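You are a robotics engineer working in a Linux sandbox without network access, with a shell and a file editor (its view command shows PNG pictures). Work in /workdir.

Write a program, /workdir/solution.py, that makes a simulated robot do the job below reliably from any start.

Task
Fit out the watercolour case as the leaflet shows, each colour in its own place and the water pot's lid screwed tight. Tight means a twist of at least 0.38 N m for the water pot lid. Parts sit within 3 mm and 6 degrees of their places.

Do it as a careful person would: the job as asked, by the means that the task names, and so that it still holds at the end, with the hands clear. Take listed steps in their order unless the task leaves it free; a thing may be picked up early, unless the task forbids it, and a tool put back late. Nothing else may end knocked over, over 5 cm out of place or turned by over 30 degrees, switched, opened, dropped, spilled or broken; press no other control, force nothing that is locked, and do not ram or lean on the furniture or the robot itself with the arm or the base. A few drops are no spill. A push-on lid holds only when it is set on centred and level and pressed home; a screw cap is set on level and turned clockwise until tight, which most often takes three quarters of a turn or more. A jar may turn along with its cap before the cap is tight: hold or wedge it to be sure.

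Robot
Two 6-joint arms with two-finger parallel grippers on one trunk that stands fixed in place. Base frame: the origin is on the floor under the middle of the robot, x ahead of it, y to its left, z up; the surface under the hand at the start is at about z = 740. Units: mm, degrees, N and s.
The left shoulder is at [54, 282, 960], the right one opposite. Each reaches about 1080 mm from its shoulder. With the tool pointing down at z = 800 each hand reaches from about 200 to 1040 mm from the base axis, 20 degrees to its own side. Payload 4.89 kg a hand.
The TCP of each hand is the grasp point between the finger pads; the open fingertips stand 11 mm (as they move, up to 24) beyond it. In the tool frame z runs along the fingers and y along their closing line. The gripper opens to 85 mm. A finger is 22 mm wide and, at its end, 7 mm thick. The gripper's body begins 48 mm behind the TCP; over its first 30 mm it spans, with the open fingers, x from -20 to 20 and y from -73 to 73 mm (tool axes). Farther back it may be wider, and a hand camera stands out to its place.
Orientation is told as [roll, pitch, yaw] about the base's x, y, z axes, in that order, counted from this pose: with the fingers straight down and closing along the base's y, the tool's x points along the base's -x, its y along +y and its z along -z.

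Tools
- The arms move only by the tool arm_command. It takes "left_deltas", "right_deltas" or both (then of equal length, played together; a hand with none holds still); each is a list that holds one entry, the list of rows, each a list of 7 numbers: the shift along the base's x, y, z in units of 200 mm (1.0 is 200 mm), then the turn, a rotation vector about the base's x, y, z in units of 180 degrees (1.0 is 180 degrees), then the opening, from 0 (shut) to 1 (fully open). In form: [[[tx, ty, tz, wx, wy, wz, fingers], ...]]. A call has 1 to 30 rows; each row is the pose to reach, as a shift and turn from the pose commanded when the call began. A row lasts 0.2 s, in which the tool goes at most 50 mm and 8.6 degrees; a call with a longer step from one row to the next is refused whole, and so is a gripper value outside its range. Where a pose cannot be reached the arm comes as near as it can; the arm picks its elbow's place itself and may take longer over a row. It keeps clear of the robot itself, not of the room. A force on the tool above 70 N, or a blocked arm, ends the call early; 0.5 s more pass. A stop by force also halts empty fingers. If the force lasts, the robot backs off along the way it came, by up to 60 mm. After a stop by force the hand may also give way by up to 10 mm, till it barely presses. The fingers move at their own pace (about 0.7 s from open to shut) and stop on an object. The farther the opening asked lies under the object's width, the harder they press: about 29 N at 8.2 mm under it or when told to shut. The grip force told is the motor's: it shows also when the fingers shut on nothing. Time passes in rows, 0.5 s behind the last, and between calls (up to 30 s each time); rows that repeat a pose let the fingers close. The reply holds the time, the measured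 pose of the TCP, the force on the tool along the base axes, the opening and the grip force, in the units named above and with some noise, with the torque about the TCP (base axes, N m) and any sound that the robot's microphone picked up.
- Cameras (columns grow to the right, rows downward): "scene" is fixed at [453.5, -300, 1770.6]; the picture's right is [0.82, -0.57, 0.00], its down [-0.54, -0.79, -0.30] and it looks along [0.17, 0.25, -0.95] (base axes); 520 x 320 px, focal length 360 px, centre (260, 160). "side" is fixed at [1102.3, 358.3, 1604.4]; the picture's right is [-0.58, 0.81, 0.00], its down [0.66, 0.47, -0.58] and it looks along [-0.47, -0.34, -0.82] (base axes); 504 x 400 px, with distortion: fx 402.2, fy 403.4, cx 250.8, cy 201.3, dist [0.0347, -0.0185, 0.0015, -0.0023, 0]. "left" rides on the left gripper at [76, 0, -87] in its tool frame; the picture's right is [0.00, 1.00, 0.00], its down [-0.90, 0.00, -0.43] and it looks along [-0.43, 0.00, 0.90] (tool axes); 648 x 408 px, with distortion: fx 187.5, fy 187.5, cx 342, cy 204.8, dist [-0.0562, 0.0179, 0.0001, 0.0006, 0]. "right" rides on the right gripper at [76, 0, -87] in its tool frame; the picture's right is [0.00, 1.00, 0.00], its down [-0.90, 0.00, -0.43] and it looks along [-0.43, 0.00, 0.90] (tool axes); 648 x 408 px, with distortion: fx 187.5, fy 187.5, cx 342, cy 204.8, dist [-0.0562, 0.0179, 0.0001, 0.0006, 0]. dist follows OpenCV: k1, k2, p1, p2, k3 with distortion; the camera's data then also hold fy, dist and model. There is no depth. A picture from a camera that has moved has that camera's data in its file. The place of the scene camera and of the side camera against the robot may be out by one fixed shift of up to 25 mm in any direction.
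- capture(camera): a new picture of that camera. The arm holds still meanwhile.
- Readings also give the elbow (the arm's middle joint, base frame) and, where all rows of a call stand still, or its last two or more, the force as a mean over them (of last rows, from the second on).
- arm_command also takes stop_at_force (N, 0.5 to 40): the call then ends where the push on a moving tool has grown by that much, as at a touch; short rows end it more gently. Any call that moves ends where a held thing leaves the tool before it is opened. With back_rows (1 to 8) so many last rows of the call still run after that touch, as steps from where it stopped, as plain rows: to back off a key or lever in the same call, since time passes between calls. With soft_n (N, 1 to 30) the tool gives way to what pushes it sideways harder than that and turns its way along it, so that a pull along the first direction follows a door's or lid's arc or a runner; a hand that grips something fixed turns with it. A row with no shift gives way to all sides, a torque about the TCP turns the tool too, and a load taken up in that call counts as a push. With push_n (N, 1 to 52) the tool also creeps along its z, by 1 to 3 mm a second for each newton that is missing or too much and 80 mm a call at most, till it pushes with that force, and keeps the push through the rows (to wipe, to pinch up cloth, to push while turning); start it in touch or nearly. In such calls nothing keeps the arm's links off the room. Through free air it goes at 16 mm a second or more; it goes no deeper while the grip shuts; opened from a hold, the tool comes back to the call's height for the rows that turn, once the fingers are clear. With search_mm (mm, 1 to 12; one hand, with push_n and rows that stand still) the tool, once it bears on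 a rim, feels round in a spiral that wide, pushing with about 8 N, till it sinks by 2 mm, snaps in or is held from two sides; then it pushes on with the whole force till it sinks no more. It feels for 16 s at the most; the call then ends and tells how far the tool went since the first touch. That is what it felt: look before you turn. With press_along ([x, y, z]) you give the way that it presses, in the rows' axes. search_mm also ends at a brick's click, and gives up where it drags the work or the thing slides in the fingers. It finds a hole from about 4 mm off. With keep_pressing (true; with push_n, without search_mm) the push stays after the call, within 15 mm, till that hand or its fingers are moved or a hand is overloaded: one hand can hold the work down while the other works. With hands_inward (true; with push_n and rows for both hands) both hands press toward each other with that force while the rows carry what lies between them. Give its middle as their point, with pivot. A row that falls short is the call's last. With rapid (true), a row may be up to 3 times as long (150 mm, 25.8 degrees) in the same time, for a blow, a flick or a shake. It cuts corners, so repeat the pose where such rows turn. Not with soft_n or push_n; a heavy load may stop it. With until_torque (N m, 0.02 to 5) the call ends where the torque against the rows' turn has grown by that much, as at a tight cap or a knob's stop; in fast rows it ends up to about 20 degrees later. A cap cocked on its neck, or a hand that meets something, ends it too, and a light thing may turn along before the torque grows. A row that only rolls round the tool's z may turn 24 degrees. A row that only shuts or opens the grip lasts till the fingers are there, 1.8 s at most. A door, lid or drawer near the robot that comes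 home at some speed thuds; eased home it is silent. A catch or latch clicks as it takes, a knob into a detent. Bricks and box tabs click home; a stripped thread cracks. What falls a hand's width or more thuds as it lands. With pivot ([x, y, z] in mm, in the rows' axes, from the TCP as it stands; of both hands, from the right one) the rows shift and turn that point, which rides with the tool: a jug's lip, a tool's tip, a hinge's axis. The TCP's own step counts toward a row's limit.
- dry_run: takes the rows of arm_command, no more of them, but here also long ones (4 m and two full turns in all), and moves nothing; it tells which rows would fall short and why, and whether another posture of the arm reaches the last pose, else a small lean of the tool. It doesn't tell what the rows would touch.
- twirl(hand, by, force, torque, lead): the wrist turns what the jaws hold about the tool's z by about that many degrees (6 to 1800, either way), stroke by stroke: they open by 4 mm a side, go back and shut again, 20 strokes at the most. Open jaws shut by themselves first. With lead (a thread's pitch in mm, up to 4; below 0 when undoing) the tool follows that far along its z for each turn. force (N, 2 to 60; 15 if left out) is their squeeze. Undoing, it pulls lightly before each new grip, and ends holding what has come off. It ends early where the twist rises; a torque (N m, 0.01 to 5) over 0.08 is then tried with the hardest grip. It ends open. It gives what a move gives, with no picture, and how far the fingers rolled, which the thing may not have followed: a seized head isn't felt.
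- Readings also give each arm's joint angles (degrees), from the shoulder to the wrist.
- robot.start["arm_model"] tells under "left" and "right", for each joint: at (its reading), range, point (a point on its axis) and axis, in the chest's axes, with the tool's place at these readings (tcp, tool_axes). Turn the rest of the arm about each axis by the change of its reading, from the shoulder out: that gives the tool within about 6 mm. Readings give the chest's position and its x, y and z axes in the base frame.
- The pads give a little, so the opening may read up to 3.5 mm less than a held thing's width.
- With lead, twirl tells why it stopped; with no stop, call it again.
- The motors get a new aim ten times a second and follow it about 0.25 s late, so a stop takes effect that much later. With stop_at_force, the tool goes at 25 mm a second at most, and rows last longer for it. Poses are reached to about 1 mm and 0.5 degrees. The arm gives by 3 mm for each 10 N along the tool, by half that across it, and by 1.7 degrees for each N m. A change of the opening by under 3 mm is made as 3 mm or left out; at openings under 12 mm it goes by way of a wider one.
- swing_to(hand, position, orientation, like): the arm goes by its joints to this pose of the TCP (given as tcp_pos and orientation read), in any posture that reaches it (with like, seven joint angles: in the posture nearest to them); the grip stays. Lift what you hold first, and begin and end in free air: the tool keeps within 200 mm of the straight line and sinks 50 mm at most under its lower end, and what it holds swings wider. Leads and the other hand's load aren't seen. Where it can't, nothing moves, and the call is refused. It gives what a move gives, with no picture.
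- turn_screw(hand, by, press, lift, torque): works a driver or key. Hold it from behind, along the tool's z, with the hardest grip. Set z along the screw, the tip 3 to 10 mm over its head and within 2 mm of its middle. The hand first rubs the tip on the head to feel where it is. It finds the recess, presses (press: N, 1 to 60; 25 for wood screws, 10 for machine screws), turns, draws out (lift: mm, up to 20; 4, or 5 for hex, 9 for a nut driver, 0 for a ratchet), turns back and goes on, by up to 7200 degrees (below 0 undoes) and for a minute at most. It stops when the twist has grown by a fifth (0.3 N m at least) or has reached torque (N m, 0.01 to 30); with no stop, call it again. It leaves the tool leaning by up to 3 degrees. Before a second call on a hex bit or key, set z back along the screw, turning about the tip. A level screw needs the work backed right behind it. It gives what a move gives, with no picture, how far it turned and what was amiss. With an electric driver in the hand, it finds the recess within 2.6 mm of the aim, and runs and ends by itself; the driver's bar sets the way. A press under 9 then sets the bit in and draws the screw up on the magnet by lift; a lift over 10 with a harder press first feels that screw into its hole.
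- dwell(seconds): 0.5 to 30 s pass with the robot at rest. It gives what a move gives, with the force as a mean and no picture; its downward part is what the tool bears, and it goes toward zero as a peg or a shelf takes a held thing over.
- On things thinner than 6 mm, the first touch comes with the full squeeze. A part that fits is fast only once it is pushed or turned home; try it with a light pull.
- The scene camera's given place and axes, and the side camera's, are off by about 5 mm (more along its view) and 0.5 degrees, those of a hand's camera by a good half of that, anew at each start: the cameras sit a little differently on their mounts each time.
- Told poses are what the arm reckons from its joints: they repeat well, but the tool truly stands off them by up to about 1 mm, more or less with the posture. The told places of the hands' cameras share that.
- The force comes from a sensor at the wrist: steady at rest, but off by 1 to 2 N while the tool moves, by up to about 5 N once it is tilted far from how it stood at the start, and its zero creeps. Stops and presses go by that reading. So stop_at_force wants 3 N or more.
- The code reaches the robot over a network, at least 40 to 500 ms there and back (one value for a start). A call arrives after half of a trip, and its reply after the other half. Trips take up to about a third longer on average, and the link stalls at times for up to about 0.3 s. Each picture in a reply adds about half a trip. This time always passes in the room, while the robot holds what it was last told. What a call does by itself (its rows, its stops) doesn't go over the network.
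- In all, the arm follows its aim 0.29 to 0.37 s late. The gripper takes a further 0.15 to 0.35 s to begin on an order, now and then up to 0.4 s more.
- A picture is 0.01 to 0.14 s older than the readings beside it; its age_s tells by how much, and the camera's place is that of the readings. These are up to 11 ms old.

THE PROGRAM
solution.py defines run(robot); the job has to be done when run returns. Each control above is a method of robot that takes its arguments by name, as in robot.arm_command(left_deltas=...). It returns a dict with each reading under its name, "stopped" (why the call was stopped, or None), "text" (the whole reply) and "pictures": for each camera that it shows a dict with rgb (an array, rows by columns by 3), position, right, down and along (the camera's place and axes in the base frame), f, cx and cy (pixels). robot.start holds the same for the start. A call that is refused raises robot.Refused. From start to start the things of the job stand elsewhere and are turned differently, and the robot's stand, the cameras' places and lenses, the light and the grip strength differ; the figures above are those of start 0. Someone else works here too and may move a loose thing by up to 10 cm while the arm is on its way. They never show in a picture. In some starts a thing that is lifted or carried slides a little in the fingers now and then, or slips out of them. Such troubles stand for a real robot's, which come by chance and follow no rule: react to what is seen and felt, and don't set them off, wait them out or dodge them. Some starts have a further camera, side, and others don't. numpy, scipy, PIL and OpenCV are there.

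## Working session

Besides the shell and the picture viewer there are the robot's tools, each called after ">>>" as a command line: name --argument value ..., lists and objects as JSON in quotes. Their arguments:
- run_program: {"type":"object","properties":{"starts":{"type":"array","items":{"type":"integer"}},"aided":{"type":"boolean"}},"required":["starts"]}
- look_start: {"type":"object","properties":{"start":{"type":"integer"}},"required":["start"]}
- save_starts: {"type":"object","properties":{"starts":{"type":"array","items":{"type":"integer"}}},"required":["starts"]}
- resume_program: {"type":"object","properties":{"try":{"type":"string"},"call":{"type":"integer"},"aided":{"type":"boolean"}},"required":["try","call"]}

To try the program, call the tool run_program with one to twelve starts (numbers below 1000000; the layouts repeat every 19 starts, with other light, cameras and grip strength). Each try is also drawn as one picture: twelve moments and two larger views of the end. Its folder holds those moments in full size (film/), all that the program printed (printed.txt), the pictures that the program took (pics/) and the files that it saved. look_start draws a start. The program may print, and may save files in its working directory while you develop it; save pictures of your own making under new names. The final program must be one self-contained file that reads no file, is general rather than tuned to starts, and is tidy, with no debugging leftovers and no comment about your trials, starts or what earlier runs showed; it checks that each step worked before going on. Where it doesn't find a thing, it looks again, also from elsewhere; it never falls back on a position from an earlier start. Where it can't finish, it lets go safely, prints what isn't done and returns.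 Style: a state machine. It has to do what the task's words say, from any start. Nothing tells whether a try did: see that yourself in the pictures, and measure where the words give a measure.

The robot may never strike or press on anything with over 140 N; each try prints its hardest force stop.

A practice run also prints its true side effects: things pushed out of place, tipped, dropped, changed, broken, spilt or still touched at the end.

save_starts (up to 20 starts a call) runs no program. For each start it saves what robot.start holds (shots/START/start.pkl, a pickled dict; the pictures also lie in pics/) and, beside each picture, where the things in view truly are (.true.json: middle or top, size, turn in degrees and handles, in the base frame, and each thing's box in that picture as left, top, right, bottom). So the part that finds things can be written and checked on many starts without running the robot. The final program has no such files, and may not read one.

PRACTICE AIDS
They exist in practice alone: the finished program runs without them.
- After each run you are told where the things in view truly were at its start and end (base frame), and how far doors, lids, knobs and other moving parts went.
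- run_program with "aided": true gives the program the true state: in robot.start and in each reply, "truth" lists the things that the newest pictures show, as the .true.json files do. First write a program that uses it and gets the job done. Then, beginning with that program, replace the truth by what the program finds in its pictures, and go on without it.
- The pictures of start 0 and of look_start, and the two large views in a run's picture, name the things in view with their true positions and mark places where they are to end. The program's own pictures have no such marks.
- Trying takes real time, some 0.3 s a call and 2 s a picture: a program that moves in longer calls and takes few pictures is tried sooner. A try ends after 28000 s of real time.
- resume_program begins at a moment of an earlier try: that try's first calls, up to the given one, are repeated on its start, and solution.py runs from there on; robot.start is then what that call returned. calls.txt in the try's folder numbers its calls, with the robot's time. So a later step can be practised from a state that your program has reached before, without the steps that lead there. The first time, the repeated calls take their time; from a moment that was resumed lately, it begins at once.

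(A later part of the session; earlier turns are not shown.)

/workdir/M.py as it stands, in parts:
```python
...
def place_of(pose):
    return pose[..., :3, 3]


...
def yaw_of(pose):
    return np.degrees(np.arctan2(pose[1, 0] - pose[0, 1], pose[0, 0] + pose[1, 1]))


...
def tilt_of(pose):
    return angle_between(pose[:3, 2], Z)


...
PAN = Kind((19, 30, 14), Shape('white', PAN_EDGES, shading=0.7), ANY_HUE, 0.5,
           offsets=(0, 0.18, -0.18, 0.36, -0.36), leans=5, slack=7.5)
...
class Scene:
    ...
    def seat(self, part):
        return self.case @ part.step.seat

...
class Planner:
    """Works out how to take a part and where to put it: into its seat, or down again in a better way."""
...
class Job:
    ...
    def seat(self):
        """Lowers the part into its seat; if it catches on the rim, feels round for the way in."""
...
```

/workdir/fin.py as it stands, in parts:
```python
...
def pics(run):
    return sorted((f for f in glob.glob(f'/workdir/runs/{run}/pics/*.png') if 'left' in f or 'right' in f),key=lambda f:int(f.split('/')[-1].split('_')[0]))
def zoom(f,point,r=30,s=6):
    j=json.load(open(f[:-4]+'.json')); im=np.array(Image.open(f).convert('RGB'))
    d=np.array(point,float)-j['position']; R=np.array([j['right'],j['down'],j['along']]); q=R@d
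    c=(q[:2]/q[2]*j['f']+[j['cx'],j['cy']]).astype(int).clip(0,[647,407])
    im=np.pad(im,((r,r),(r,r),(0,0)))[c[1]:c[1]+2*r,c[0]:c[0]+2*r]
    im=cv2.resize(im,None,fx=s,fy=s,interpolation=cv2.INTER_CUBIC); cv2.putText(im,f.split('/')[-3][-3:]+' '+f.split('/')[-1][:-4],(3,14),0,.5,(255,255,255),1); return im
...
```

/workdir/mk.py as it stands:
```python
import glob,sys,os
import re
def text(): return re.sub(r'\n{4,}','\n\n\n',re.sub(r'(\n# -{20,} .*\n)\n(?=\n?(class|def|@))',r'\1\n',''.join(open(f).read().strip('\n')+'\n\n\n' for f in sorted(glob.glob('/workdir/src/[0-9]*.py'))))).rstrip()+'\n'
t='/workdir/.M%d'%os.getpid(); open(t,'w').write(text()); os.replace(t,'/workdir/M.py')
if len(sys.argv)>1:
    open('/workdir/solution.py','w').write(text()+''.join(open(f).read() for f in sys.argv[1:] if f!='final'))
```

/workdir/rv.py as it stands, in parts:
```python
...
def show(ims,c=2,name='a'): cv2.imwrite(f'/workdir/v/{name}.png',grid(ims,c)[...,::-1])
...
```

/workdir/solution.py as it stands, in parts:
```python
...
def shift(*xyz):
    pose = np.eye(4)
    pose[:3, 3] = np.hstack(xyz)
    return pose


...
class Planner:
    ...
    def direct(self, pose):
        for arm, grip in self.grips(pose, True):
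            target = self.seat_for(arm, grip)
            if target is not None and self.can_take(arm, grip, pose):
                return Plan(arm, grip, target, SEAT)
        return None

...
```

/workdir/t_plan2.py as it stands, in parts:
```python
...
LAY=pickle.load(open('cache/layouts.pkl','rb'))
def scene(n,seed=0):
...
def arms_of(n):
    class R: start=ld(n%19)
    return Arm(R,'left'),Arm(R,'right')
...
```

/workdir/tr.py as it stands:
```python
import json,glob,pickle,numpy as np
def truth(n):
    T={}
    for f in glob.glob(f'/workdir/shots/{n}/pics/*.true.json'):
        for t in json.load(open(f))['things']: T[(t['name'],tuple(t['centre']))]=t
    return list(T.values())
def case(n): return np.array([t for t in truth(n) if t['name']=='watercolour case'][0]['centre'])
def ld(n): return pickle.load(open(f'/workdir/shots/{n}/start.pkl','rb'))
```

```bash
cd /workdir && export OMP_NUM_THREADS=1; python - <<'E'
from t_plan2 import *
for seed in range(4):
    S=scene(0,seed); arms=arms_of(0); p=S.parts[1]; S.parts[0].pose=S.seat(S.parts[0]); S.parts[0].seated=True
    print(0 in LAY,place_of(p.pose).round(),round(tilt_of(p.pose)),round(yaw_of(p.pose)),[(w.__name__,bool(w(Planner(S,arms,p),p.pose))) for w in (Planner.direct,Planner.topple,Planner.detour,Planner.nudge,Planner.askew)])
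print([(q.step.name,place_of(q.pose).round()) for q in S.parts if q.kind is not PAN])
E
grep -h "front rail (" runs/029_start228/log.txt | head -2; grep -A1 "look front rail" runs/029_start228/log.txt | head; grep "seen" runs/029_start228/log.txt | head -3
```

```text
False [ 698. -345.  749.] 1 90 [('direct', False), ('topple', False), ('detour', False), ('nudge', False), ('askew', False)]
False [ 698. -345.  749.] 1 90 [('direct', False), ('topple', False), ('detour', False), ('nudge', False), ('askew', False)]
False [ 698. -345.  749.] 1 90 [('direct', False), ('topple', False), ('detour', False), ('nudge', False), ('askew', False)]
False [ 697. -346.  749.] 1 90 [('direct', False), ('topple', False), ('detour', False), ('nudge', False), ('askew', False)]
[('back rail', array([811.,  -7., 761.])), ('front rail', array([ 697., -346.,  749.])), ('sponge', array([ 828., -260.,  759.])), ('dish', array([ 831., -446.,  757.])), ('water pot', array([ 808., -368.,  770.])), ('lid', array([ 771., -287.,  756.])), ('brush', array([619., -37., 763.]))]
  93.7      front rail (630.0 -345.4 753.0|t0.0 y89.7) 0.75  
 140.3      front rail (630.0 -345.4 753.0|t0.0 y89.7) 0.75  
 140.3 look front rail cpu17
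 146.8    #97 r 13  o51 [595.6, -250.0, 838.9] [-0.2, 0.1, 90.0] F [0.5, 0.2, 0.0] T [-0.03, 0.07, 0.01] w 51.2 0.1  
 110.9   seen (699.5 -345.5 753.0|t0.0 y89.8) 0.76  plan right seat (699.5 -345.5 773.8|t0.0 h89.8) > (809.9 -4.7 781.8|t0.0 h89.9) w37/51
 149.0   seen (629.8 -345.7 753.0|t0.0 y89.7) 0.79  plan right seat (629.8 -345.7 773.8|t0.0 h89.7) > (748.9 -4.3 781.8|t0.0 h89.8) w37/51
 193.6   seen (569.9 194.3 749.5|t90.0 y169.7) 0.76  plan left lay (562.2 195.7 771.1|t20.0 h-10.3) > (764.1 208.2 773.5|t50.0 h59.9) w30/44
```

```bash
cd /workdir && export OMP_NUM_THREADS=1; python - <<'E'
from t_plan2 import *
S=scene(0,0); arms=arms_of(0); p=S.parts[1]; S.parts[0].pose=S.seat(S.parts[0]); S.parts[0].seated=True; p.pose=shift(0,0,4)@p.pose
print('layout 0 with the rail at its true height:',bool(Planner(S,arms,p).direct(p.pose)))
E
rm -rf src_033 && cp -r src src_033 && python mk.py final && awk 'length>120' solution.py; python -c "import solution; print(solution.run)"; grep -n -i "open(\|pickle\|truth\|chaos\|shim\|debug\|TEST" solution.py; cp solution.py final_033.py; diff final_031.py final_033.py
```

```text
layout 0 with the rail at its true height: True
<function run at 0x7efc4d79a3e0>
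88:    """The shortest turn that takes direction a to direction b."""
348c348
<     give: how far under it they may then stand.
---
>     give: how far under it they may then stand. slack: how far it may seem turned though it lies in its seat.
352c352
<                  give=4.5, is_round=False, body=None):
---
>                  give=4.5, slack=18, is_round=False, body=None):
354c354
<         self.depth, self.offsets, self.leans, self.turns = depth, offsets, leans, turns
---
>         self.depth, self.offsets, self.leans, self.turns, self.slack = depth, offsets, leans, turns, slack
388c388
<            offsets=(0, 0.18, -0.18, 0.36, -0.36), leans=5)
---
>            offsets=(0, 0.18, -0.18, 0.36, -0.36), leans=5, slack=7.5)
392c392
<             offsets=(0, 0.2, -0.2))
---
>             offsets=(0, 0.2, -0.2), slack=4)
961c961
<         """Whether a close look found a cake of paint on this pan's top."""
---
>         """Whether a close look found a cake of paint on this pan's top; after many tries the likelier face will do."""
963c963
<         return top is not None and (top > 1 or bottom is not None and top >= bottom)
---
>         return top is not None and (top > 1 or bottom is not None and top >= bottom and self.tries > 8)
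1072c1072
<         return max(distance(pose, seat) / 3, rise / 2.5, min(rise, angle / 7), angle / 18)
---
>         return max(distance(pose, seat) / 3, rise / 2.5, min(rise, angle / 7), angle / part.kind.slack)
1086c1086,1087
<         return self.misfit(part, best_of(rivals + [(pose, 1.25 * share)])[0]) < 1
---
>         favour = 1.1 if part.kind in (PAN, DISH) else 1.25
>         return self.misfit(part, best_of(rivals + [(pose, favour * share)])[0]) < 1
1253c1254
<         self.mount, self.wood = np.eye(4), np.ones(3)
---
>         self.mount, self.wood, self.balks = np.eye(4), np.ones(3), []
1286c1287,1290
<         return self.wrist(place_of(tool), tool[:3, 2])[2] < 809 + slack and abs(self.roll(tool)) < 168 + slack
---
>         """Whether a pose is neither too far nor too near; without slack, also unlike any that the arm fell short of."""
>         balked = not slack and any(distance(tool, pose) < 30 and angle_apart(tool, pose) < 15 for pose in self.balks)
>         stretch = self.wrist(place_of(tool), tool[:3, 2])[2]
>         return 175 - 2 * slack < stretch < 809 + slack and abs(self.roll(tool)) < 168 + slack and not balked
1335a1340
>             self.balks.append(goals[-1])
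1567,1569c1572,1575
<         """A plan for a part that is hemmed in: the jaws come down askew to it, and turn it as they shut."""
<         for yaw in () if self.kind.is_round or self.kind.is_long else (20, -20):
<             turned = spin_about(pose, yaw)
---
>         """A plan for a part that is cocked or hemmed in: the jaws come down askew to it, and turn it as they shut."""
>         level = lying_flat(self.kind, pose, [pose[2, 3] - self.kind.height(pose)])
>         yaws = () if self.kind.is_round or self.kind.is_long else (20, -20)
>         for turned in [put_at(level, place_of(pose))] + [spin_about(pose, yaw) for yaw in yaws]:
1610c1616,1618
<         """For each free side of a flat pan, an arm and a pose from which its camera sees the rim from close by."""
---
>         """For each free side of a flat pan outside the case, an arm and a pose that show its rim from close by."""
>         if self.scene.is_at_case(pan):
>             return []
1841c1849
<             self.unsure_at = part.pose
---
>             self.unsure_at, self.left.balks, self.right.balks = part.pose, [], []
```

>>> run_program --starts '[281,282,283,284,285,286,287,288,289,290,291,292]' --aided false

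```text
start 281: the program ran to its end; ended at 956 s after 487 calls; force stops 0; side effects: none; picture: runs/033_start281/film.png
truly, at the start (base frame, mm): watercolour case middle [665.0, -60.0, 760.0], turned -90.0 degrees; pan rail middle [530.0, -345.0, 753.0], turned -90.0 degrees; white paint pan middle [673.0, 336.0, 756.0], turned 155.0 degrees; yellow paint pan middle [483.0, 187.0, 753.0], turned 140.0 degrees; orange paint pan middle [721.0, 362.0, 756.0], turned 120.0 degrees; red paint pan middle [734.0, 324.0, 756.0], turned 88.0 degrees; pink paint pan middle [507.0, 249.0, 756.0], turned -104.0 degrees; purple paint pan middle [530.0, 334.0, 756.0], turned 135.0 degrees; pan rail middle [600.0, -345.0, 753.0], turned -90.0 degrees; blue paint pan middle [677.0, 262.0, 756.0], turned -129.0 degrees; teal paint pan middle [504.0, 102.0, 756.0], turned -15.0 degrees; green paint pan middle [494.0, 388.0, 747.0], turned -65.0 degrees; beige paint pan middle [571.0, 358.0, 756.0], turned 0.0 degrees; brown paint pan middle [692.0, 187.0, 756.0], turned -71.0 degrees; black paint pan middle [587.0, 168.0, 756.0], turned 100.0 degrees; china mixing dish middle [731.0, -425.0, 756.0], turned 127.0 degrees
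truly, at the end (base frame, mm): watercolour case middle [665.0, -60.0, 760.0], turned -90.0 degrees; pan rail middle [649.0, -5.0, 761.0], turned -90.0 degrees; white paint pan middle [710.0, 60.0, 767.0], turned 90.0 degrees; yellow paint pan middle [709.0, 35.0, 767.0], turned 90.0 degrees; orange paint pan middle [710.0, 8.0, 767.0], turned 90.0 degrees; red paint pan middle [710.0, -17.0, 767.0], turned 90.0 degrees; pink paint pan middle [709.0, -43.0, 767.0], turned -90.0 degrees; purple paint pan middle [709.0, -69.0, 767.0], turned 90.0 degrees; pan rail middle [710.0, -4.0, 761.0], turned -90.0 degrees; blue paint pan middle [649.0, 60.0, 767.0], turned -90.0 degrees; teal paint pan middle [650.0, 34.0, 767.0], turned -89.0 degrees; green paint pan middle [649.0, 8.0, 767.0], turned -90.0 degrees; beige paint pan middle [649.0, -17.0, 767.0], turned -90.0 degrees; brown paint pan middle [650.0, -44.0, 767.0], turned -90.0 degrees; black paint pan middle [649.0, -69.0, 767.0], turned 91.0 degrees; china mixing dish middle [649.0, -148.0, 764.0], turned 90.0 degrees
The case is fitted out.

start 282: the program ran to its end; ended at 961 s after 555 calls; force stops 0; side effects: none; picture: runs/033_start282/film.png
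truly, at the start (base frame, mm): watercolour case middle [815.0, -110.0, 760.0], turned -90.0 degrees; pan rail middle [680.0, -395.0, 753.0], turned -90.0 degrees; white paint pan middle [914.0, 80.0, 756.0], turned 12.0 degrees; yellow paint pan middle [696.0, 254.0, 756.0], turned 61.0 degrees; orange paint pan middle [845.0, 317.0, 756.0], turned -129.0 degrees; red paint pan middle [678.0, 158.0, 756.0], turned -32.0 degrees; pink paint pan middle [802.0, 220.0, 756.0], turned 108.0 degrees; purple paint pan middle [644.0, 310.0, 756.0], turned 12.0 degrees; pan rail middle [750.0, -395.0, 753.0], turned -90.0 degrees; blue paint pan middle [628.0, 69.0, 752.0], turned -95.0 degrees; teal paint pan middle [645.0, 208.0, 756.0], turned 134.0 degrees; green paint pan middle [740.0, 135.0, 756.0], turned 127.0 degrees; beige paint pan middle [692.0, 62.0, 756.0], turned -40.0 degrees; brown paint pan middle [807.0, 76.0, 756.0], turned -31.0 degrees; black paint pan middle [814.0, 398.0, 747.0], turned -24.0 degrees; china mixing dish middle [882.0, -470.0, 756.0], turned 65.0 degrees
truly, at the end (base frame, mm): watercolour case middle [815.0, -110.0, 760.0], turned -90.0 degrees; pan rail middle [799.0, -54.0, 761.0], turned -90.0 degrees; white paint pan middle [859.0, 10.0, 767.0], turned -90.0 degrees; yellow paint pan middle [859.0, -16.0, 767.0], turned 90.0 degrees; orange paint pan middle [859.0, -42.0, 767.0], turned -90.0 degrees; red paint pan middle [860.0, -67.0, 767.0], turned -90.0 degrees; pink paint pan middle [859.0, -93.0, 767.0], turned 90.0 degrees; purple paint pan middle [859.0, -119.0, 767.0], turned -90.0 degrees; pan rail middle [859.0, -54.0, 761.0], turned -90.0 degrees; blue paint pan middle [798.0, 10.0, 767.0], turned -91.0 degrees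; teal paint pan middle [799.0, -16.0, 767.0], turned 90.0 degrees; green paint pan middle [798.0, -42.0, 767.0], turned 90.0 degrees; beige paint pan middle [799.0, -68.0, 767.0], turned -90.0 degrees; brown paint pan middle [799.0, -94.0, 767.0], turned 90.0 degrees; black paint pan middle [798.0, -119.0, 767.0], turned -90.0 degrees; china mixing dish middle [798.0, -198.0, 764.0], turned 90.0 degrees
Setback with the white pan: the grip missed
The case is fitted out.

start 283: the program ran to its end; ended at 902 s after 526 calls; force stops 0; side effects: none; picture: runs/033_start283/film.png
truly, at the start (base frame, mm): watercolour case middle [715.0, -10.0, 760.0], turned -90.0 degrees; pan rail middle [580.0, -295.0, 753.0], turned -90.0 degrees; white paint pan middle [520.0, 289.0, 747.0], turned 178.0 degrees; yellow paint pan middle [618.0, 405.0, 756.0], turned -127.0 degrees; orange paint pan middle [792.0, 356.0, 756.0], turned -87.0 degrees; red paint pan middle [625.0, 253.0, 756.0], turned -54.0 degrees; pink paint pan middle [672.0, 413.0, 756.0], turned -124.0 degrees; purple paint pan middle [786.0, 408.0, 756.0], turned 98.0 degrees; pan rail middle [650.0, -295.0, 753.0], turned -90.0 degrees; blue paint pan middle [647.0, 484.0, 747.0], turned -46.0 degrees; teal paint pan middle [731.0, 262.0, 756.0], turned -150.0 degrees; green paint pan middle [742.0, 179.0, 756.0], turned -39.0 degrees; beige paint pan middle [742.0, 377.0, 756.0], turned 0.0 degrees; brown paint pan middle [574.0, 261.0, 756.0], turned 113.0 degrees; black paint pan middle [619.0, 319.0, 756.0], turned -15.0 degrees; china mixing dish middle [774.0, -439.0, 756.0], turned -26.0 degrees
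truly, at the end (base frame, mm): watercolour case middle [713.0, -11.0, 760.0], turned -90.0 degrees; pan rail middle [698.0, 45.0, 761.0], turned -90.0 degrees; white paint pan middle [759.0, 109.0, 767.0], turned 90.0 degrees; yellow paint pan middle [760.0, 83.0, 767.0], turned -90.0 degrees; orange paint pan middle [759.0, 57.0, 767.0], turned -90.0 degrees; red paint pan middle [759.0, 31.0, 767.0], turned -90.0 degrees; pink paint pan middle [759.0, 5.0, 767.0], turned -90.0 degrees; purple paint pan middle [758.0, -20.0, 767.0], turned 90.0 degrees; pan rail middle [759.0, 44.0, 761.0], turned -90.0 degrees; blue paint pan middle [698.0, 110.0, 767.0], turned -90.0 degrees; teal paint pan middle [698.0, 84.0, 767.0], turned 90.0 degrees; green paint pan middle [698.0, 58.0, 767.0], turned -90.0 degrees; beige paint pan middle [698.0, 32.0, 767.0], turned -91.0 degrees; brown paint pan middle [698.0, 6.0, 767.0], turned 90.0 degrees; black paint pan middle [698.0, -20.0, 767.0], turned -90.0 degrees; china mixing dish middle [697.0, -99.0, 764.0], turned 90.0 degrees
Setback with the green pan: the grip missed
The case is fitted out.

start 284: the program ran to its end; ended at 863 s after 500 calls; force stops 0; side effects: none; picture: runs/033_start284/film.png
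truly, at the start (base frame, mm): watercolour case middle [715.0, 40.0, 760.0], turned -90.0 degrees; pan rail middle [580.0, -245.0, 753.0], turned -90.0 degrees; white paint pan middle [736.0, 337.0, 756.0], turned -87.0 degrees; yellow paint pan middle [614.0, 281.0, 756.0], turned -125.0 degrees; orange paint pan middle [733.0, 387.0, 756.0], turned -27.0 degrees; red paint pan middle [777.0, 255.0, 756.0], turned -66.0 degrees; pink paint pan middle [670.0, 524.0, 747.0], turned 51.0 degrees; purple paint pan middle [795.0, 383.0, 756.0], turned -76.0 degrees; pan rail middle [650.0, -245.0, 753.0], turned -90.0 degrees; blue paint pan middle [615.0, 490.0, 747.0], turned 83.0 degrees; teal paint pan middle [770.0, 537.0, 747.0], turned -160.0 degrees; green paint pan middle [527.0, 483.0, 747.0], turned -36.0 degrees; beige paint pan middle [547.0, 375.0, 756.0], turned -46.0 degrees; brown paint pan middle [548.0, 222.0, 756.0], turned -10.0 degrees; black paint pan middle [682.0, 460.0, 756.0], turned 128.0 degrees; china mixing dish middle [756.0, -281.0, 756.0], turned -166.0 degrees
truly, at the end (base frame, mm): watercolour case middle [715.0, 40.0, 760.0], turned -90.0 degrees; pan rail middle [760.0, 96.0, 761.0], turned -90.0 degrees; white paint pan middle [760.0, 160.0, 767.0], turned -90.0 degrees; yellow paint pan middle [759.0, 135.0, 767.0], turned -90.0 degrees; orange paint pan middle [760.0, 108.0, 767.0], turned -90.0 degrees; red paint pan middle [760.0, 82.0, 767.0], turned 90.0 degrees; pink paint pan middle [761.0, 57.0, 767.0], turned 90.0 degrees; purple paint pan middle [760.0, 31.0, 767.0], turned -89.0 degrees; pan rail middle [699.0, 96.0, 761.0], turned -90.0 degrees; blue paint pan middle [699.0, 160.0, 767.0], turned 90.0 degrees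; teal paint pan middle [700.0, 134.0, 767.0], turned 90.0 degrees; green paint pan middle [700.0, 108.0, 767.0], turned -90.0 degrees; beige paint pan middle [700.0, 82.0, 767.0], turned -90.0 degrees; brown paint pan middle [700.0, 57.0, 767.0], turned -90.0 degrees; black paint pan middle [699.0, 31.0, 767.0], turned 90.0 degrees; china mixing dish middle [698.0, -48.0, 764.0], turned -90.0 degrees
The case is fitted out.

start 285: the program ran to its end; ended at 992 s after 519 calls; force stops 0; side effects: none; picture: runs/033_start285/film.png
truly, at the start (base frame, mm): watercolour case middle [765.0, -60.0, 760.0], turned -90.0 degrees; pan rail middle [630.0, -345.0, 753.0], turned -90.0 degrees; white paint pan middle [837.0, 186.0, 756.0], turned 53.0 degrees; yellow paint pan middle [666.0, 286.0, 756.0], turned 30.0 degrees; orange paint pan middle [789.0, 123.0, 756.0], turned -166.0 degrees; red paint pan middle [675.0, 196.0, 756.0], turned -107.0 degrees; pink paint pan middle [591.0, 305.0, 756.0], turned -35.0 degrees; purple paint pan middle [649.0, 366.0, 756.0], turned -180.0 degrees; pan rail middle [700.0, -345.0, 753.0], turned -90.0 degrees; blue paint pan middle [714.0, 262.0, 756.0], turned 160.0 degrees; teal paint pan middle [570.0, 194.0, 749.0], turned 118.0 degrees; green paint pan middle [583.0, 258.0, 753.0], turned 105.0 degrees; beige paint pan middle [709.0, 355.0, 756.0], turned -151.0 degrees; brown paint pan middle [806.0, 309.0, 756.0], turned 12.0 degrees; black paint pan middle [820.0, 356.0, 756.0], turned 68.0 degrees; china mixing dish middle [834.0, -445.0, 756.0], turned -73.0 degrees
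truly, at the end (base frame, mm): watercolour case middle [765.0, -60.0, 760.0], turned -90.0 degrees; pan rail middle [750.0, -5.0, 761.0], turned -90.0 degrees; white paint pan middle [810.0, 60.0, 767.0], turned 91.0 degrees; yellow paint pan middle [810.0, 34.0, 767.0], turned -90.0 degrees; orange paint pan middle [811.0, 8.0, 767.0], turned -90.0 degrees; red paint pan middle [810.0, -17.0, 767.0], turned -89.0 degrees; pink paint pan middle [811.0, -43.0, 767.0], turned -90.0 degrees; purple paint pan middle [811.0, -69.0, 767.0], turned 91.0 degrees; pan rail middle [810.0, -4.0, 761.0], turned -90.0 degrees; blue paint pan middle [750.0, 60.0, 767.0], turned 91.0 degrees; teal paint pan middle [750.0, 35.0, 767.0], turned 90.0 degrees; green paint pan middle [750.0, 8.0, 767.0], turned 90.0 degrees; beige paint pan middle [750.0, -18.0, 767.0], turned -90.0 degrees; brown paint pan middle [750.0, -44.0, 767.0], turned -90.0 degrees; black paint pan middle [750.0, -69.0, 767.0], turned 90.0 degrees; china mixing dish middle [749.0, -148.0, 764.0], turned -90.0 degrees
The case is fitted out.

start 286: the program ran to its end; ended at 992 s after 554 calls; force stops 0; side effects: none; picture: runs/033_start286/film.png
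truly, at the start (base frame, mm): watercolour case middle [715.0, -160.0, 760.0], turned -90.0 degrees; pan rail middle [580.0, -445.0, 753.0], turned -90.0 degrees; white paint pan middle [771.0, 43.0, 756.0], turned 163.0 degrees; yellow paint pan middle [716.0, 123.0, 756.0], turned -72.0 degrees; orange paint pan middle [521.0, 174.0, 749.0], turned 11.0 degrees; red paint pan middle [545.0, 30.0, 756.0], turned -44.0 degrees; pink paint pan middle [564.0, -46.0, 756.0], turned 3.0 degrees; purple paint pan middle [690.0, 214.0, 756.0], turned 161.0 degrees; pan rail middle [650.0, -445.0, 753.0], turned -90.0 degrees; blue paint pan middle [576.0, 315.0, 747.0], turned -69.0 degrees; teal paint pan middle [635.0, 305.0, 747.0], turned -94.0 degrees; green paint pan middle [756.0, 319.0, 747.0], turned 78.0 degrees; beige paint pan middle [606.0, 86.0, 756.0], turned 142.0 degrees; brown paint pan middle [607.0, 164.0, 756.0], turned -20.0 degrees; black paint pan middle [673.0, 67.0, 756.0], turned 116.0 degrees; china mixing dish middle [674.0, -588.0, 756.0], turned -16.0 degrees
truly, at the end (base frame, mm): watercolour case middle [715.0, -160.0, 760.0], turned -90.0 degrees; pan rail middle [760.0, -105.0, 761.0], turned -90.0 degrees; white paint pan middle [760.0, -40.0, 767.0], turned 90.0 degrees; yellow paint pan middle [760.0, -66.0, 767.0], turned -90.0 degrees; orange paint pan middle [761.0, -92.0, 767.0], turned -90.0 degrees; red paint pan middle [761.0, -118.0, 767.0], turned -90.0 degrees; pink paint pan middle [760.0, -143.0, 767.0], turned 90.0 degrees; purple paint pan middle [761.0, -169.0, 767.0], turned 90.0 degrees; pan rail middle [699.0, -104.0, 761.0], turned -90.0 degrees; blue paint pan middle [699.0, -39.0, 767.0], turned -90.0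 degrees; teal paint pan middle [699.0, -66.0, 767.0], turned 91.0 degrees; green paint pan middle [700.0, -91.0, 767.0], turned 91.0 degrees; beige paint pan middle [700.0, -117.0, 767.0], turned 91.0 degrees; brown paint pan middle [700.0, -143.0, 767.0], turned -90.0 degrees; black paint pan middle [699.0, -169.0, 767.0], turned 90.0 degrees; china mixing dish middle [699.0, -248.0, 764.0], turned 91.0 degrees
The case is fitted out.

start 287: the program ran to its end; ended at 904 s after 515 calls; force stops 0; side effects: none; picture: runs/033_start287/film.png
truly, at the start (base frame, mm): watercolour case middle [715.0, -10.0, 760.0], turned -90.0 degrees; pan rail middle [587.0, -360.0, 753.0], turned -83.0 degrees; white paint pan middle [543.0, 397.0, 756.0], turned -116.0 degrees; yellow paint pan middle [718.0, 177.0, 756.0], turned 119.0 degrees; orange paint pan middle [690.0, 415.0, 756.0], turned 35.0 degrees; red paint pan middle [522.0, 268.0, 751.0], turned -147.0 degrees; pink paint pan middle [608.0, 322.0, 756.0], turned -84.0 degrees; purple paint pan middle [762.0, 291.0, 756.0], turned -97.0 degrees; pan rail middle [650.0, -295.0, 753.0], turned -90.0 degrees; blue paint pan middle [579.0, 126.0, 756.0], turned 159.0 degrees; teal paint pan middle [640.0, 205.0, 756.0], turned 130.0 degrees; green paint pan middle [639.0, 429.0, 752.0], turned -177.0 degrees; beige paint pan middle [795.0, 398.0, 756.0], turned -90.0 degrees; brown paint pan middle [726.0, 243.0, 756.0], turned 101.0 degrees; black paint pan middle [794.0, 185.0, 756.0], turned 69.0 degrees; china mixing dish middle [785.0, -433.0, 756.0], turned 174.0 degrees
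truly, at the end (base frame, mm): watercolour case middle [715.0, -10.0, 760.0], turned -90.0 degrees; pan rail middle [760.0, 46.0, 761.0], turned -90.0 degrees; white paint pan middle [760.0, 110.0, 767.0], turned -89.0 degrees; yellow paint pan middle [760.0, 84.0, 767.0], turned 90.0 degrees; orange paint pan middle [760.0, 58.0, 767.0], turned -90.0 degrees; red paint pan middle [761.0, 33.0, 767.0], turned 90.0 degrees; pink paint pan middle [761.0, 6.0, 767.0], turned -90.0 degrees; purple paint pan middle [760.0, -19.0, 767.0], turned -91.0 degrees; pan rail middle [699.0, 46.0, 761.0], turned -90.0 degrees; blue paint pan middle [700.0, 111.0, 767.0], turned 89.0 degrees; teal paint pan middle [700.0, 85.0, 767.0], turned 90.0 degrees; green paint pan middle [699.0, 59.0, 767.0], turned 90.0 degrees; beige paint pan middle [699.0, 33.0, 767.0], turned -89.0 degrees; brown paint pan middle [699.0, 7.0, 767.0], turned 90.0 degrees; black paint pan middle [699.0, -18.0, 767.0], turned 90.0 degrees; china mixing dish middle [698.0, -99.0, 764.0], turned -90.0 degrees
The case is fitted out.

start 288: the program ran to its end; ended at 1058 s after 567 calls; force stops 0; side effects: none; picture: runs/033_start288/film.png
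truly, at the start (base frame, mm): watercolour case middle [715.0, 40.0, 760.0], turned -90.0 degrees; pan rail middle [769.0, -318.0, 753.0], turned -5.0 degrees; white paint pan middle [563.0, 455.0, 756.0], turned -105.0 degrees; yellow paint pan middle [674.0, 359.0, 756.0], turned -149.0 degrees; orange paint pan middle [714.0, 226.0, 756.0], turned 18.0 degrees; red paint pan middle [547.0, 187.0, 756.0], turned 54.0 degrees; pink paint pan middle [693.0, 543.0, 747.0], turned 124.0 degrees; purple paint pan middle [792.0, 297.0, 756.0], turned 131.0 degrees; pan rail middle [650.0, -245.0, 753.0], turned -90.0 degrees; blue paint pan middle [792.0, 249.0, 756.0], turned 84.0 degrees; teal paint pan middle [590.0, 385.0, 756.0], turned -94.0 degrees; green paint pan middle [792.0, 372.0, 756.0], turned 171.0 degrees; beige paint pan middle [522.0, 343.0, 751.0], turned -33.0 degrees; brown paint pan middle [745.0, 479.0, 752.0], turned 121.0 degrees; black paint pan middle [734.0, 294.0, 756.0], turned -141.0 degrees; china mixing dish middle [734.0, -394.0, 756.0], turned 128.0 degrees
truly, at the end (base frame, mm): watercolour case middle [714.0, 40.0, 760.0], turned -90.0 degrees; pan rail middle [698.0, 96.0, 761.0], turned 90.0 degrees; white paint pan middle [759.0, 161.0, 767.0], turned -91.0 degrees; yellow paint pan middle [759.0, 135.0, 767.0], turned 90.0 degrees; orange paint pan middle [759.0, 109.0, 767.0], turned -90.0 degrees; red paint pan middle [759.0, 83.0, 767.0], turned 90.0 degrees; pink paint pan middle [759.0, 58.0, 767.0], turned 91.0 degrees; purple paint pan middle [759.0, 32.0, 767.0], turned -89.0 degrees; pan rail middle [759.0, 96.0, 761.0], turned -90.0 degrees; blue paint pan middle [698.0, 161.0, 767.0], turned 90.0 degrees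; teal paint pan middle [698.0, 135.0, 767.0], turned -89.0 degrees; green paint pan middle [698.0, 109.0, 767.0], turned 90.0 degrees; beige paint pan middle [698.0, 84.0, 767.0], turned -90.0 degrees; brown paint pan middle [697.0, 58.0, 767.0], turned 90.0 degrees; black paint pan middle [698.0, 32.0, 767.0], turned -90.0 degrees; china mixing dish middle [698.0, -49.0, 764.0], turned -90.0 degrees
Setback with the back rail: stopped in row 11 (right hand): the held thing left the tool; the commanded pose is now the measured one
Setback with the pink pan: it does not go into its seat
The case is fitted out.

start 289: the program ran to its end; ended at 1094 s after 538 calls; force stops 0; side effects: none; picture: runs/033_start289/film.png
truly, at the start (base frame, mm): watercolour case middle [815.0, -10.0, 760.0], turned -90.0 degrees; pan rail middle [669.0, -364.0, 753.0], turned -111.0 degrees; white paint pan middle [720.0, 412.0, 756.0], turned -85.0 degrees; yellow paint pan middle [873.0, 264.0, 756.0], turned 173.0 degrees; orange paint pan middle [799.0, 218.0, 756.0], turned 79.0 degrees; red paint pan middle [620.0, 106.0, 749.0], turned -19.0 degrees; pink paint pan middle [703.0, 475.0, 747.0], turned -4.0 degrees; purple paint pan middle [727.0, 239.0, 756.0], turned -117.0 degrees; pan rail middle [750.0, -295.0, 753.0], turned -90.0 degrees; blue paint pan middle [668.0, 174.0, 756.0], turned -102.0 degrees; teal paint pan middle [724.0, 333.0, 756.0], turned 140.0 degrees; green paint pan middle [822.0, 445.0, 747.0], turned 78.0 degrees; beige paint pan middle [759.0, 455.0, 747.0], turned 67.0 degrees; brown paint pan middle [649.0, 237.0, 756.0], turned -16.0 degrees; black paint pan middle [685.0, 299.0, 756.0], turned -2.0 degrees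; china mixing dish middle [891.0, -422.0, 756.0], turned 9.0 degrees
truly, at the end (base frame, mm): watercolour case middle [815.0, -10.0, 760.0], turned -90.0 degrees; pan rail middle [799.0, 46.0, 761.0], turned -90.0 degrees; white paint pan middle [860.0, 111.0, 767.0], turned -90.0 degrees; yellow paint pan middle [861.0, 84.0, 767.0], turned 90.0 degrees; orange paint pan middle [861.0, 58.0, 767.0], turned 90.0 degrees; red paint pan middle [861.0, 33.0, 767.0], turned 91.0 degrees; pink paint pan middle [860.0, 6.0, 767.0], turned -90.0 degrees; purple paint pan middle [861.0, -19.0, 767.0], turned -89.0 degrees; pan rail middle [860.0, 46.0, 761.0], turned 90.0 degrees; blue paint pan middle [799.0, 110.0, 767.0], turned -89.0 degrees; teal paint pan middle [799.0, 84.0, 767.0], turned 90.0 degrees; green paint pan middle [799.0, 58.0, 767.0], turned 91.0 degrees; beige paint pan middle [800.0, 32.0, 767.0], turned 91.0 degrees; brown paint pan middle [800.0, 7.0, 767.0], turned -89.0 degrees; black paint pan middle [799.0, -19.0, 767.0], turned -89.0 degrees; china mixing dish middle [798.0, -99.0, 764.0], turned 90.0 degrees
The case is fitted out.

start 290: the program ran to its end; ended at 1193 s after 603 calls; force stops 0; side effects: none; picture: runs/033_start290/film.png
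truly, at the start (base frame, mm): watercolour case middle [715.0, -10.0, 760.0], turned -90.0 degrees; pan rail middle [580.0, -295.0, 753.0], turned -90.0 degrees; white paint pan middle [521.0, 423.0, 749.0], turned 50.0 degrees; yellow paint pan middle [803.0, 366.0, 756.0], turned -88.0 degrees; orange paint pan middle [732.0, 408.0, 756.0], turned 140.0 degrees; red paint pan middle [770.0, 252.0, 756.0], turned -141.0 degrees; pink paint pan middle [593.0, 351.0, 756.0], turned -55.0 degrees; purple paint pan middle [702.0, 329.0, 756.0], turned -47.0 degrees; pan rail middle [650.0, -295.0, 753.0], turned -90.0 degrees; blue paint pan middle [696.0, 266.0, 756.0], turned 67.0 degrees; teal paint pan middle [531.0, 94.0, 752.0], turned -112.0 degrees; green paint pan middle [532.0, 312.0, 753.0], turned 43.0 degrees; beige paint pan middle [740.0, 497.0, 747.0], turned 74.0 degrees; brown paint pan middle [571.0, 475.0, 747.0], turned 94.0 degrees; black paint pan middle [626.0, 444.0, 749.0], turned -133.0 degrees; china mixing dish middle [669.0, -434.0, 756.0], turned 24.0 degrees
truly, at the end (base frame, mm): watercolour case middle [715.0, -10.0, 760.0], turned -90.0 degrees; pan rail middle [761.0, 46.0, 761.0], turned -90.0 degrees; white paint pan middle [760.0, 111.0, 767.0], turned -90.0 degrees; yellow paint pan middle [760.0, 84.0, 767.0], turned -90.0 degrees; orange paint pan middle [761.0, 58.0, 767.0], turned 90.0 degrees; red paint pan middle [760.0, 33.0, 767.0], turned -90.0 degrees; pink paint pan middle [761.0, 7.0, 767.0], turned -90.0 degrees; purple paint pan middle [761.0, -19.0, 767.0], turned -90.0 degrees; pan rail middle [699.0, 46.0, 761.0], turned -90.0 degrees; blue paint pan middle [700.0, 110.0, 767.0], turned 91.0 degrees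; teal paint pan middle [699.0, 85.0, 767.0], turned -90.0 degrees; green paint pan middle [700.0, 59.0, 767.0], turned -89.0 degrees; beige paint pan middle [700.0, 33.0, 767.0], turned 90.0 degrees; brown paint pan middle [699.0, 7.0, 767.0], turned 90.0 degrees; black paint pan middle [699.0, -19.0, 767.0], turned -90.0 degrees; china mixing dish middle [699.0, -98.0, 764.0], turned 90.0 degrees
Setback with the blue pan: it is not where it was seen
The case is fitted out.

start 291: the program ran to its end; ended at 1214 s after 595 calls; force stops 0; side effects: none; picture: runs/033_start291/film.png
truly, at the start (base frame, mm): watercolour case middle [815.0, 40.0, 760.0], turned -90.0 degrees; pan rail middle [680.0, -245.0, 753.0], turned -90.0 degrees; white paint pan middle [827.0, 382.0, 756.0], turned 87.0 degrees; yellow paint pan middle [739.0, 523.0, 747.0], turned -63.0 degrees; orange paint pan middle [881.0, 486.0, 749.0], turned -15.0 degrees; red paint pan middle [632.0, 156.0, 753.0], turned -67.0 degrees; pink paint pan middle [641.0, 460.0, 756.0], turned 59.0 degrees; purple paint pan middle [629.0, 329.0, 752.0], turned 38.0 degrees; pan rail middle [760.0, -350.0, 753.0], turned 69.0 degrees; blue paint pan middle [692.0, 176.0, 756.0], turned -149.0 degrees; teal paint pan middle [816.0, 442.0, 756.0], turned 136.0 degrees; green paint pan middle [903.0, 361.0, 756.0], turned -177.0 degrees; beige paint pan middle [715.0, 339.0, 756.0], turned 79.0 degrees; brown paint pan middle [814.0, 283.0, 756.0], turned -79.0 degrees; black paint pan middle [877.0, 427.0, 756.0], turned 136.0 degrees; china mixing dish middle [861.0, -372.0, 756.0], turned -63.0 degrees
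truly, at the end (base frame, mm): watercolour case middle [814.0, 40.0, 760.0], turned -90.0 degrees; pan rail middle [860.0, 96.0, 761.0], turned -90.0 degrees; white paint pan middle [860.0, 161.0, 767.0], turned 90.0 degrees; yellow paint pan middle [859.0, 135.0, 767.0], turned -90.0 degrees; orange paint pan middle [860.0, 110.0, 767.0], turned 91.0 degrees; red paint pan middle [860.0, 84.0, 767.0], turned -90.0 degrees; pink paint pan middle [860.0, 58.0, 767.0], turned 91.0 degrees; purple paint pan middle [860.0, 32.0, 767.0], turned 91.0 degrees; pan rail middle [798.0, 97.0, 761.0], turned 90.0 degrees; blue paint pan middle [798.0, 162.0, 767.0], turned -90.0 degrees; teal paint pan middle [798.0, 135.0, 767.0], turned 90.0 degrees; green paint pan middle [798.0, 110.0, 767.0], turned 90.0 degrees; beige paint pan middle [798.0, 84.0, 767.0], turned 90.0 degrees; brown paint pan middle [798.0, 59.0, 767.0], turned -90.0 degrees; black paint pan middle [798.0, 32.0, 767.0], turned 90.0 degrees; china mixing dish middle [797.0, -47.0, 764.0], turned -90.0 degrees
Setback with the back rail: the grip missed
Setback with the back rail: stopped in row 5 (left hand): the held thing left the tool; the commanded pose is now the measured one
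Setback with the green pan: it does not go into its seat
The case is fitted out.

start 292: the program ran to its end; ended at 1178 s after 530 calls; force stops 0; side effects: none; picture: runs/033_start292/film.png
truly, at the start (base frame, mm): watercolour case middle [665.0, -10.0, 760.0], turned -90.0 degrees; pan rail middle [530.0, -295.0, 753.0], turned -90.0 degrees; white paint pan middle [769.0, 186.0, 756.0], turned -101.0 degrees; yellow paint pan middle [561.0, 343.0, 756.0], turned 6.0 degrees; orange paint pan middle [663.0, 409.0, 756.0], turned 30.0 degrees; red paint pan middle [561.0, 229.0, 756.0], turned 69.0 degrees; pink paint pan middle [500.0, 329.0, 756.0], turned -80.0 degrees; purple paint pan middle [616.0, 425.0, 754.0], turned -129.0 degrees; pan rail middle [600.0, -295.0, 753.0], turned -90.0 degrees; blue paint pan middle [630.0, 274.0, 756.0], turned -84.0 degrees; teal paint pan middle [485.0, 285.0, 754.0], turned -120.0 degrees; green paint pan middle [553.0, 439.0, 747.0], turned -176.0 degrees; beige paint pan middle [728.0, 411.0, 756.0], turned -81.0 degrees; brown paint pan middle [672.0, 462.0, 747.0], turned 157.0 degrees; black paint pan middle [722.0, 318.0, 756.0], turned -87.0 degrees; china mixing dish middle [673.0, -409.0, 756.0], turned -30.0 degrees
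truly, at the end (base frame, mm): watercolour case middle [665.0, -11.0, 760.0], turned -90.0 degrees; pan rail middle [709.0, 45.0, 761.0], turned -90.0 degrees; white paint pan middle [710.0, 109.0, 767.0], turned 90.0 degrees; yellow paint pan middle [710.0, 84.0, 767.0], turned -90.0 degrees; orange paint pan middle [709.0, 58.0, 767.0], turned 90.0 degrees; red paint pan middle [709.0, 32.0, 767.0], turned 90.0 degrees; pink paint pan middle [710.0, 6.0, 767.0], turned -90.0 degrees; purple paint pan middle [709.0, -19.0, 767.0], turned -90.0 degrees; pan rail middle [649.0, 45.0, 761.0], turned -90.0 degrees; blue paint pan middle [649.0, 110.0, 767.0], turned -90.0 degrees; teal paint pan middle [649.0, 83.0, 767.0], turned -90.0 degrees; green paint pan middle [649.0, 58.0, 767.0], turned -90.0 degrees; beige paint pan middle [649.0, 32.0, 767.0], turned -89.0 degrees; brown paint pan middle [649.0, 6.0, 767.0], turned 90.0 degrees; black paint pan middle [649.0, -20.0, 767.0], turned -90.0 degrees; china mixing dish middle [648.0, -99.0, 764.0], turned 89.0 degrees
The case is fitted out.
```

```bash
cd /workdir; ls; cat fin.py; cmp solution.py final_033.py && echo same; ls -d *033* tries/*033* 2>/dev/null
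```

```text
M.py
base.py
cache
cal.pkl
cal0.pkl
cam.py
casegeo.pkl
casegeo.py
casegeo2.pkl
casegeo2.py
chaos.py
chaos2.py
chaos3.py
col.pkl
collect.py
ctx.sh
dev.py
e1.py
e2.py
e3.py
e4.py
ed1.py
ed2.py
ed3.py
ed4.py
ends.py
ex1.py
ex2.py
fin.py
final_031.py
final_033.py
fit0.py
grid.py
lg.sh
lidtest.py
log.txt
mk.py
mkscenes.py
mos.py
o1.txt
o2.txt
objgeo.py
pics
prof.pkl
railset.py
ref.pkl
runs
rv.py
s1.py
s10.py
s11.py
s12.py
s13.py
s14.py
s15.py
s16.py
s17.py
s18.py
s19.py
s2.py
s20.py
s21.py
s22.py
s23.py
s24.py
s25.py
s26.py
s27.py
s28.py
s3.py
s30.py
s31.py
s32.py
s33.py
s34.py
s35.py
s36.py
s37.py
s38.py
s39.py
s4.py
s40.py
s41.py
s42.py
s43.py
s44.py
s45.py
s46.py
s47.py
s48.py
s49.py
s5.py
s50.py
s51.py
s52.py
s53.py
s54.py
s55.py
s56.py
s57.py
s58.py
s59.py
s6.py
s60.py
s61.py
s62.py
s63.py
s64.py
s65.py
s66.py
s67.py
s68.py
s69.py
s7.py
s70.py
s71.py
s72.py
s73.py
s74.py
s75.py
s76.py
s77.py
s78.py
s79.py
s8.py
s80.py
s81.py
s82.py
s83.py
s84.py
s85.py
s86.py
s87.py
s9.py
shim.py
shots
show.py
solution.py
src
src_019
src_022
src_023
src_024
src_025
src_026
src_029
src_030
src_031
src_032
src_033
st1.pkl
st2.pkl
start0
sub.py
t0.py
t_cal.py
t_pan.py
t_plan.py
t_plan2.py
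t_rail.py
t_stat.py
t_sur2.py
t_survey.py
tr.py
v
from rv import *
import json
def pics(run):
    return sorted((f for f in glob.glob(f'/workdir/runs/{run}/pics/*.png') if 'left' in f or 'right' in f),key=lambda f:int(f.split('/')[-1].split('_')[0]))
def zoom(f,point,r=30,s=6):
    j=json.load(open(f[:-4]+'.json')); im=np.array(Image.open(f).convert('RGB'))
    d=np.array(point,float)-j['position']; R=np.array([j['right'],j['down'],j['along']]); q=R@d
    c=(q[:2]/q[2]*j['f']+[j['cx'],j['cy']]).astype(int).clip(0,[647,407])
    im=np.pad(im,((r,r),(r,r),(0,0)))[c[1]:c[1]+2*r,c[0]:c[0]+2*r]
    im=cv2.resize(im,None,fx=s,fy=s,interpolation=cv2.INTER_CUBIC); cv2.putText(im,f.split('/')[-3][-3:]+' '+f.split('/')[-1][:-4],(3,14),0,.5,(255,255,255),1); return im
LOC=np.array([[0,1,0],[-np.cos(np.radians(25.5)),0,-np.sin(np.radians(25.5))],[-np.sin(np.radians(25.5)),0,np.cos(np.radians(25.5))]]).T
def mkview(f,mount=np.eye(4),wood=np.ones(3),width=85):
    j=json.load(open(f[:-4]+'.json')); j['rgb']=np.array(Image.open(f).convert('RGB'))
    tool=np.eye(4); tool[:3,:3]=np.array([j['right'],j['down'],j['along']]).T@LOC.T; tool[:3,3]=j['position']-tool[:3,:3]@CAMERA_AT
    v=View(j,mount,moved(tool,finger_blocks(width)+palm_blocks(width)),wood); v.tool=tool; v.f=f; return v
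def num(f): return int(f.split('/')[-1].split('_')[0])
def rebuild(run,case_xy):
    fs=[f for f in pics(run) if num(f)>0]; cal={}; cases=[]
    for h,s in (('left',1),('right',-1)):
        L=[f for f in fs if h in f]; L=[f for f in L if json.load(open(f[:-4]+'.json'))['position'][2]<1100][:5]
        vs=[mkview(f) for f in L]; case,mount,share=calibrate(shift(*case_xy,MAT_HEIGHT),vs)
        mat=carry(case,[[x,s*y,0] for x in range(-160,80,12) for y in range(170,410,12)])
        cal[h]=mount,np.median(np.vstack([sample(v.rgb,v.project(mat[v.sees(mat)])[0]) for v in vs]),0); cases.append(case)
    F={num(f):f for f in fs}
    def get(n,width=85): return mkview(F[n],*cal['left' if 'left' in F[n] else 'right'],width)
    return midway(*cases),F,get
def P(p): return '(%.1f %.1f %.1f t%.1f y%.1f)'%(*place_of(p),tilt_of(p),yaw_of(p))
same
final_033.py
src_033
```

```bash
cd /workdir; ls runs | grep 033; ls runs/033_start281; cat rv.py | head -40; cat > s90.py <<'E'
from fin import *
XY={281:(665,-60),282:(815,-110),283:(713,-11),284:(715,40),285:(765,-60),286:(715,-160),287:(715,-10),288:(714,40),289:(815,-10),290:(715,-10),291:(814,40),292:(665,-11)}
import sys
ns=[int(a) for a in sys.argv[2:]]
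k=int(sys.argv[1])
ims=[zoom(pics(f'033_start{n}')[-k],[*XY[n],760],130,2) for n in ns]
show(ims,3)
E
python s90.py 1 281 282 283 284 285 286
```

```text
033_start281
033_start282
033_start283
033_start284
033_start285
033_start286
033_start287
033_start288
033_start289
033_start290
033_start291
033_start292
calls.txt
film
film.png
pics
printed.txt
solution.py
from dev import *
from PIL import Image
class Lazy(dict):
    def __missing__(e,k):
        assert k=='view'
        p=dict(e['pic']); p['rgb']=np.array(Image.open(e['file']).convert('RGB'))
        return View(p,e['mount'],moved(e['tool'],finger_blocks(e['width'])+palm_blocks(e['width'])),e['wood'])
def load(run):
    V=pickle.load(open(f'/workdir/runs/{run}/V.pkl','rb')); out={}
    fs=sorted((f for f in glob.glob(f'/workdir/runs/{run}/pics/*.png') if '/000_' not in f),key=lambda f:int(f.split('/')[-1].split('_')[0]))
    fs=[f for f in fs if 'left' in f or 'right' in f][-len(V):]
    for e,f in zip(V,fs):
        assert e['hand'] in f; out[e['n']]=Lazy(e,file=f)
    for h in ('left','right'):
        L=[e for e in out.values() if e['hand']==h]
        for e in L: e['wood'],e['mount']=L[-1]['wood'],L[-1]['mount']
    return out
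def show(ims,c=2,name='a'): cv2.imwrite(f'/workdir/v/{name}.png',grid(ims,c)[...,::-1])
def tpose(t):
    return t
def plot(xs,ys,title='',lo=0,hi=255,w=300,h=220,mean=True):
    im=np.full((h,w,3),255,np.uint8); X_=((xs-xs[0])/(xs[-1]-xs[0])*(w-1)); rng=np.random.default_rng(1)
    for g in np.arange(np.ceil(xs[0]),xs[-1],2): cv2.line(im,(int(np.interp(g,xs,X_)),0),(int(np.interp(g,xs,X_)),h),(150,150,150) if g==0 else (230,230,230),1)
    f=lambda y:np.c_[X_,(hi-y)/(hi-lo)*h].round().astype(np.int32)
    for y in ys[::max(1,len(ys)//20)]: cv2.polylines(im,[f(y)],False,[int(c) for c in rng.integers(60,230,3)],1,cv2.LINE_AA)
    if len(ys) and mean: cv2.polylines(im,[f(np.mean(ys,0))],False,(0,0,0),2,cv2.LINE_AA)
    cv2.putText(im,title,(3,h-5),0,.45,(0,0,0),1); im[:,0]=0; im[0]=0; return im
def crop(v,point,blocks=(),s=3,r=50):
    c=v.project(np.array(point,float))[0].astype(int).clip(0,[647,407])
    im=wire(v,blocks,s); return np.pad(im,((r*s,r*s),(r*s,r*s),(0,0)))[c[1]*s:c[1]*s+2*r*s,c[0]*s:c[0]*s+2*r*s]
```

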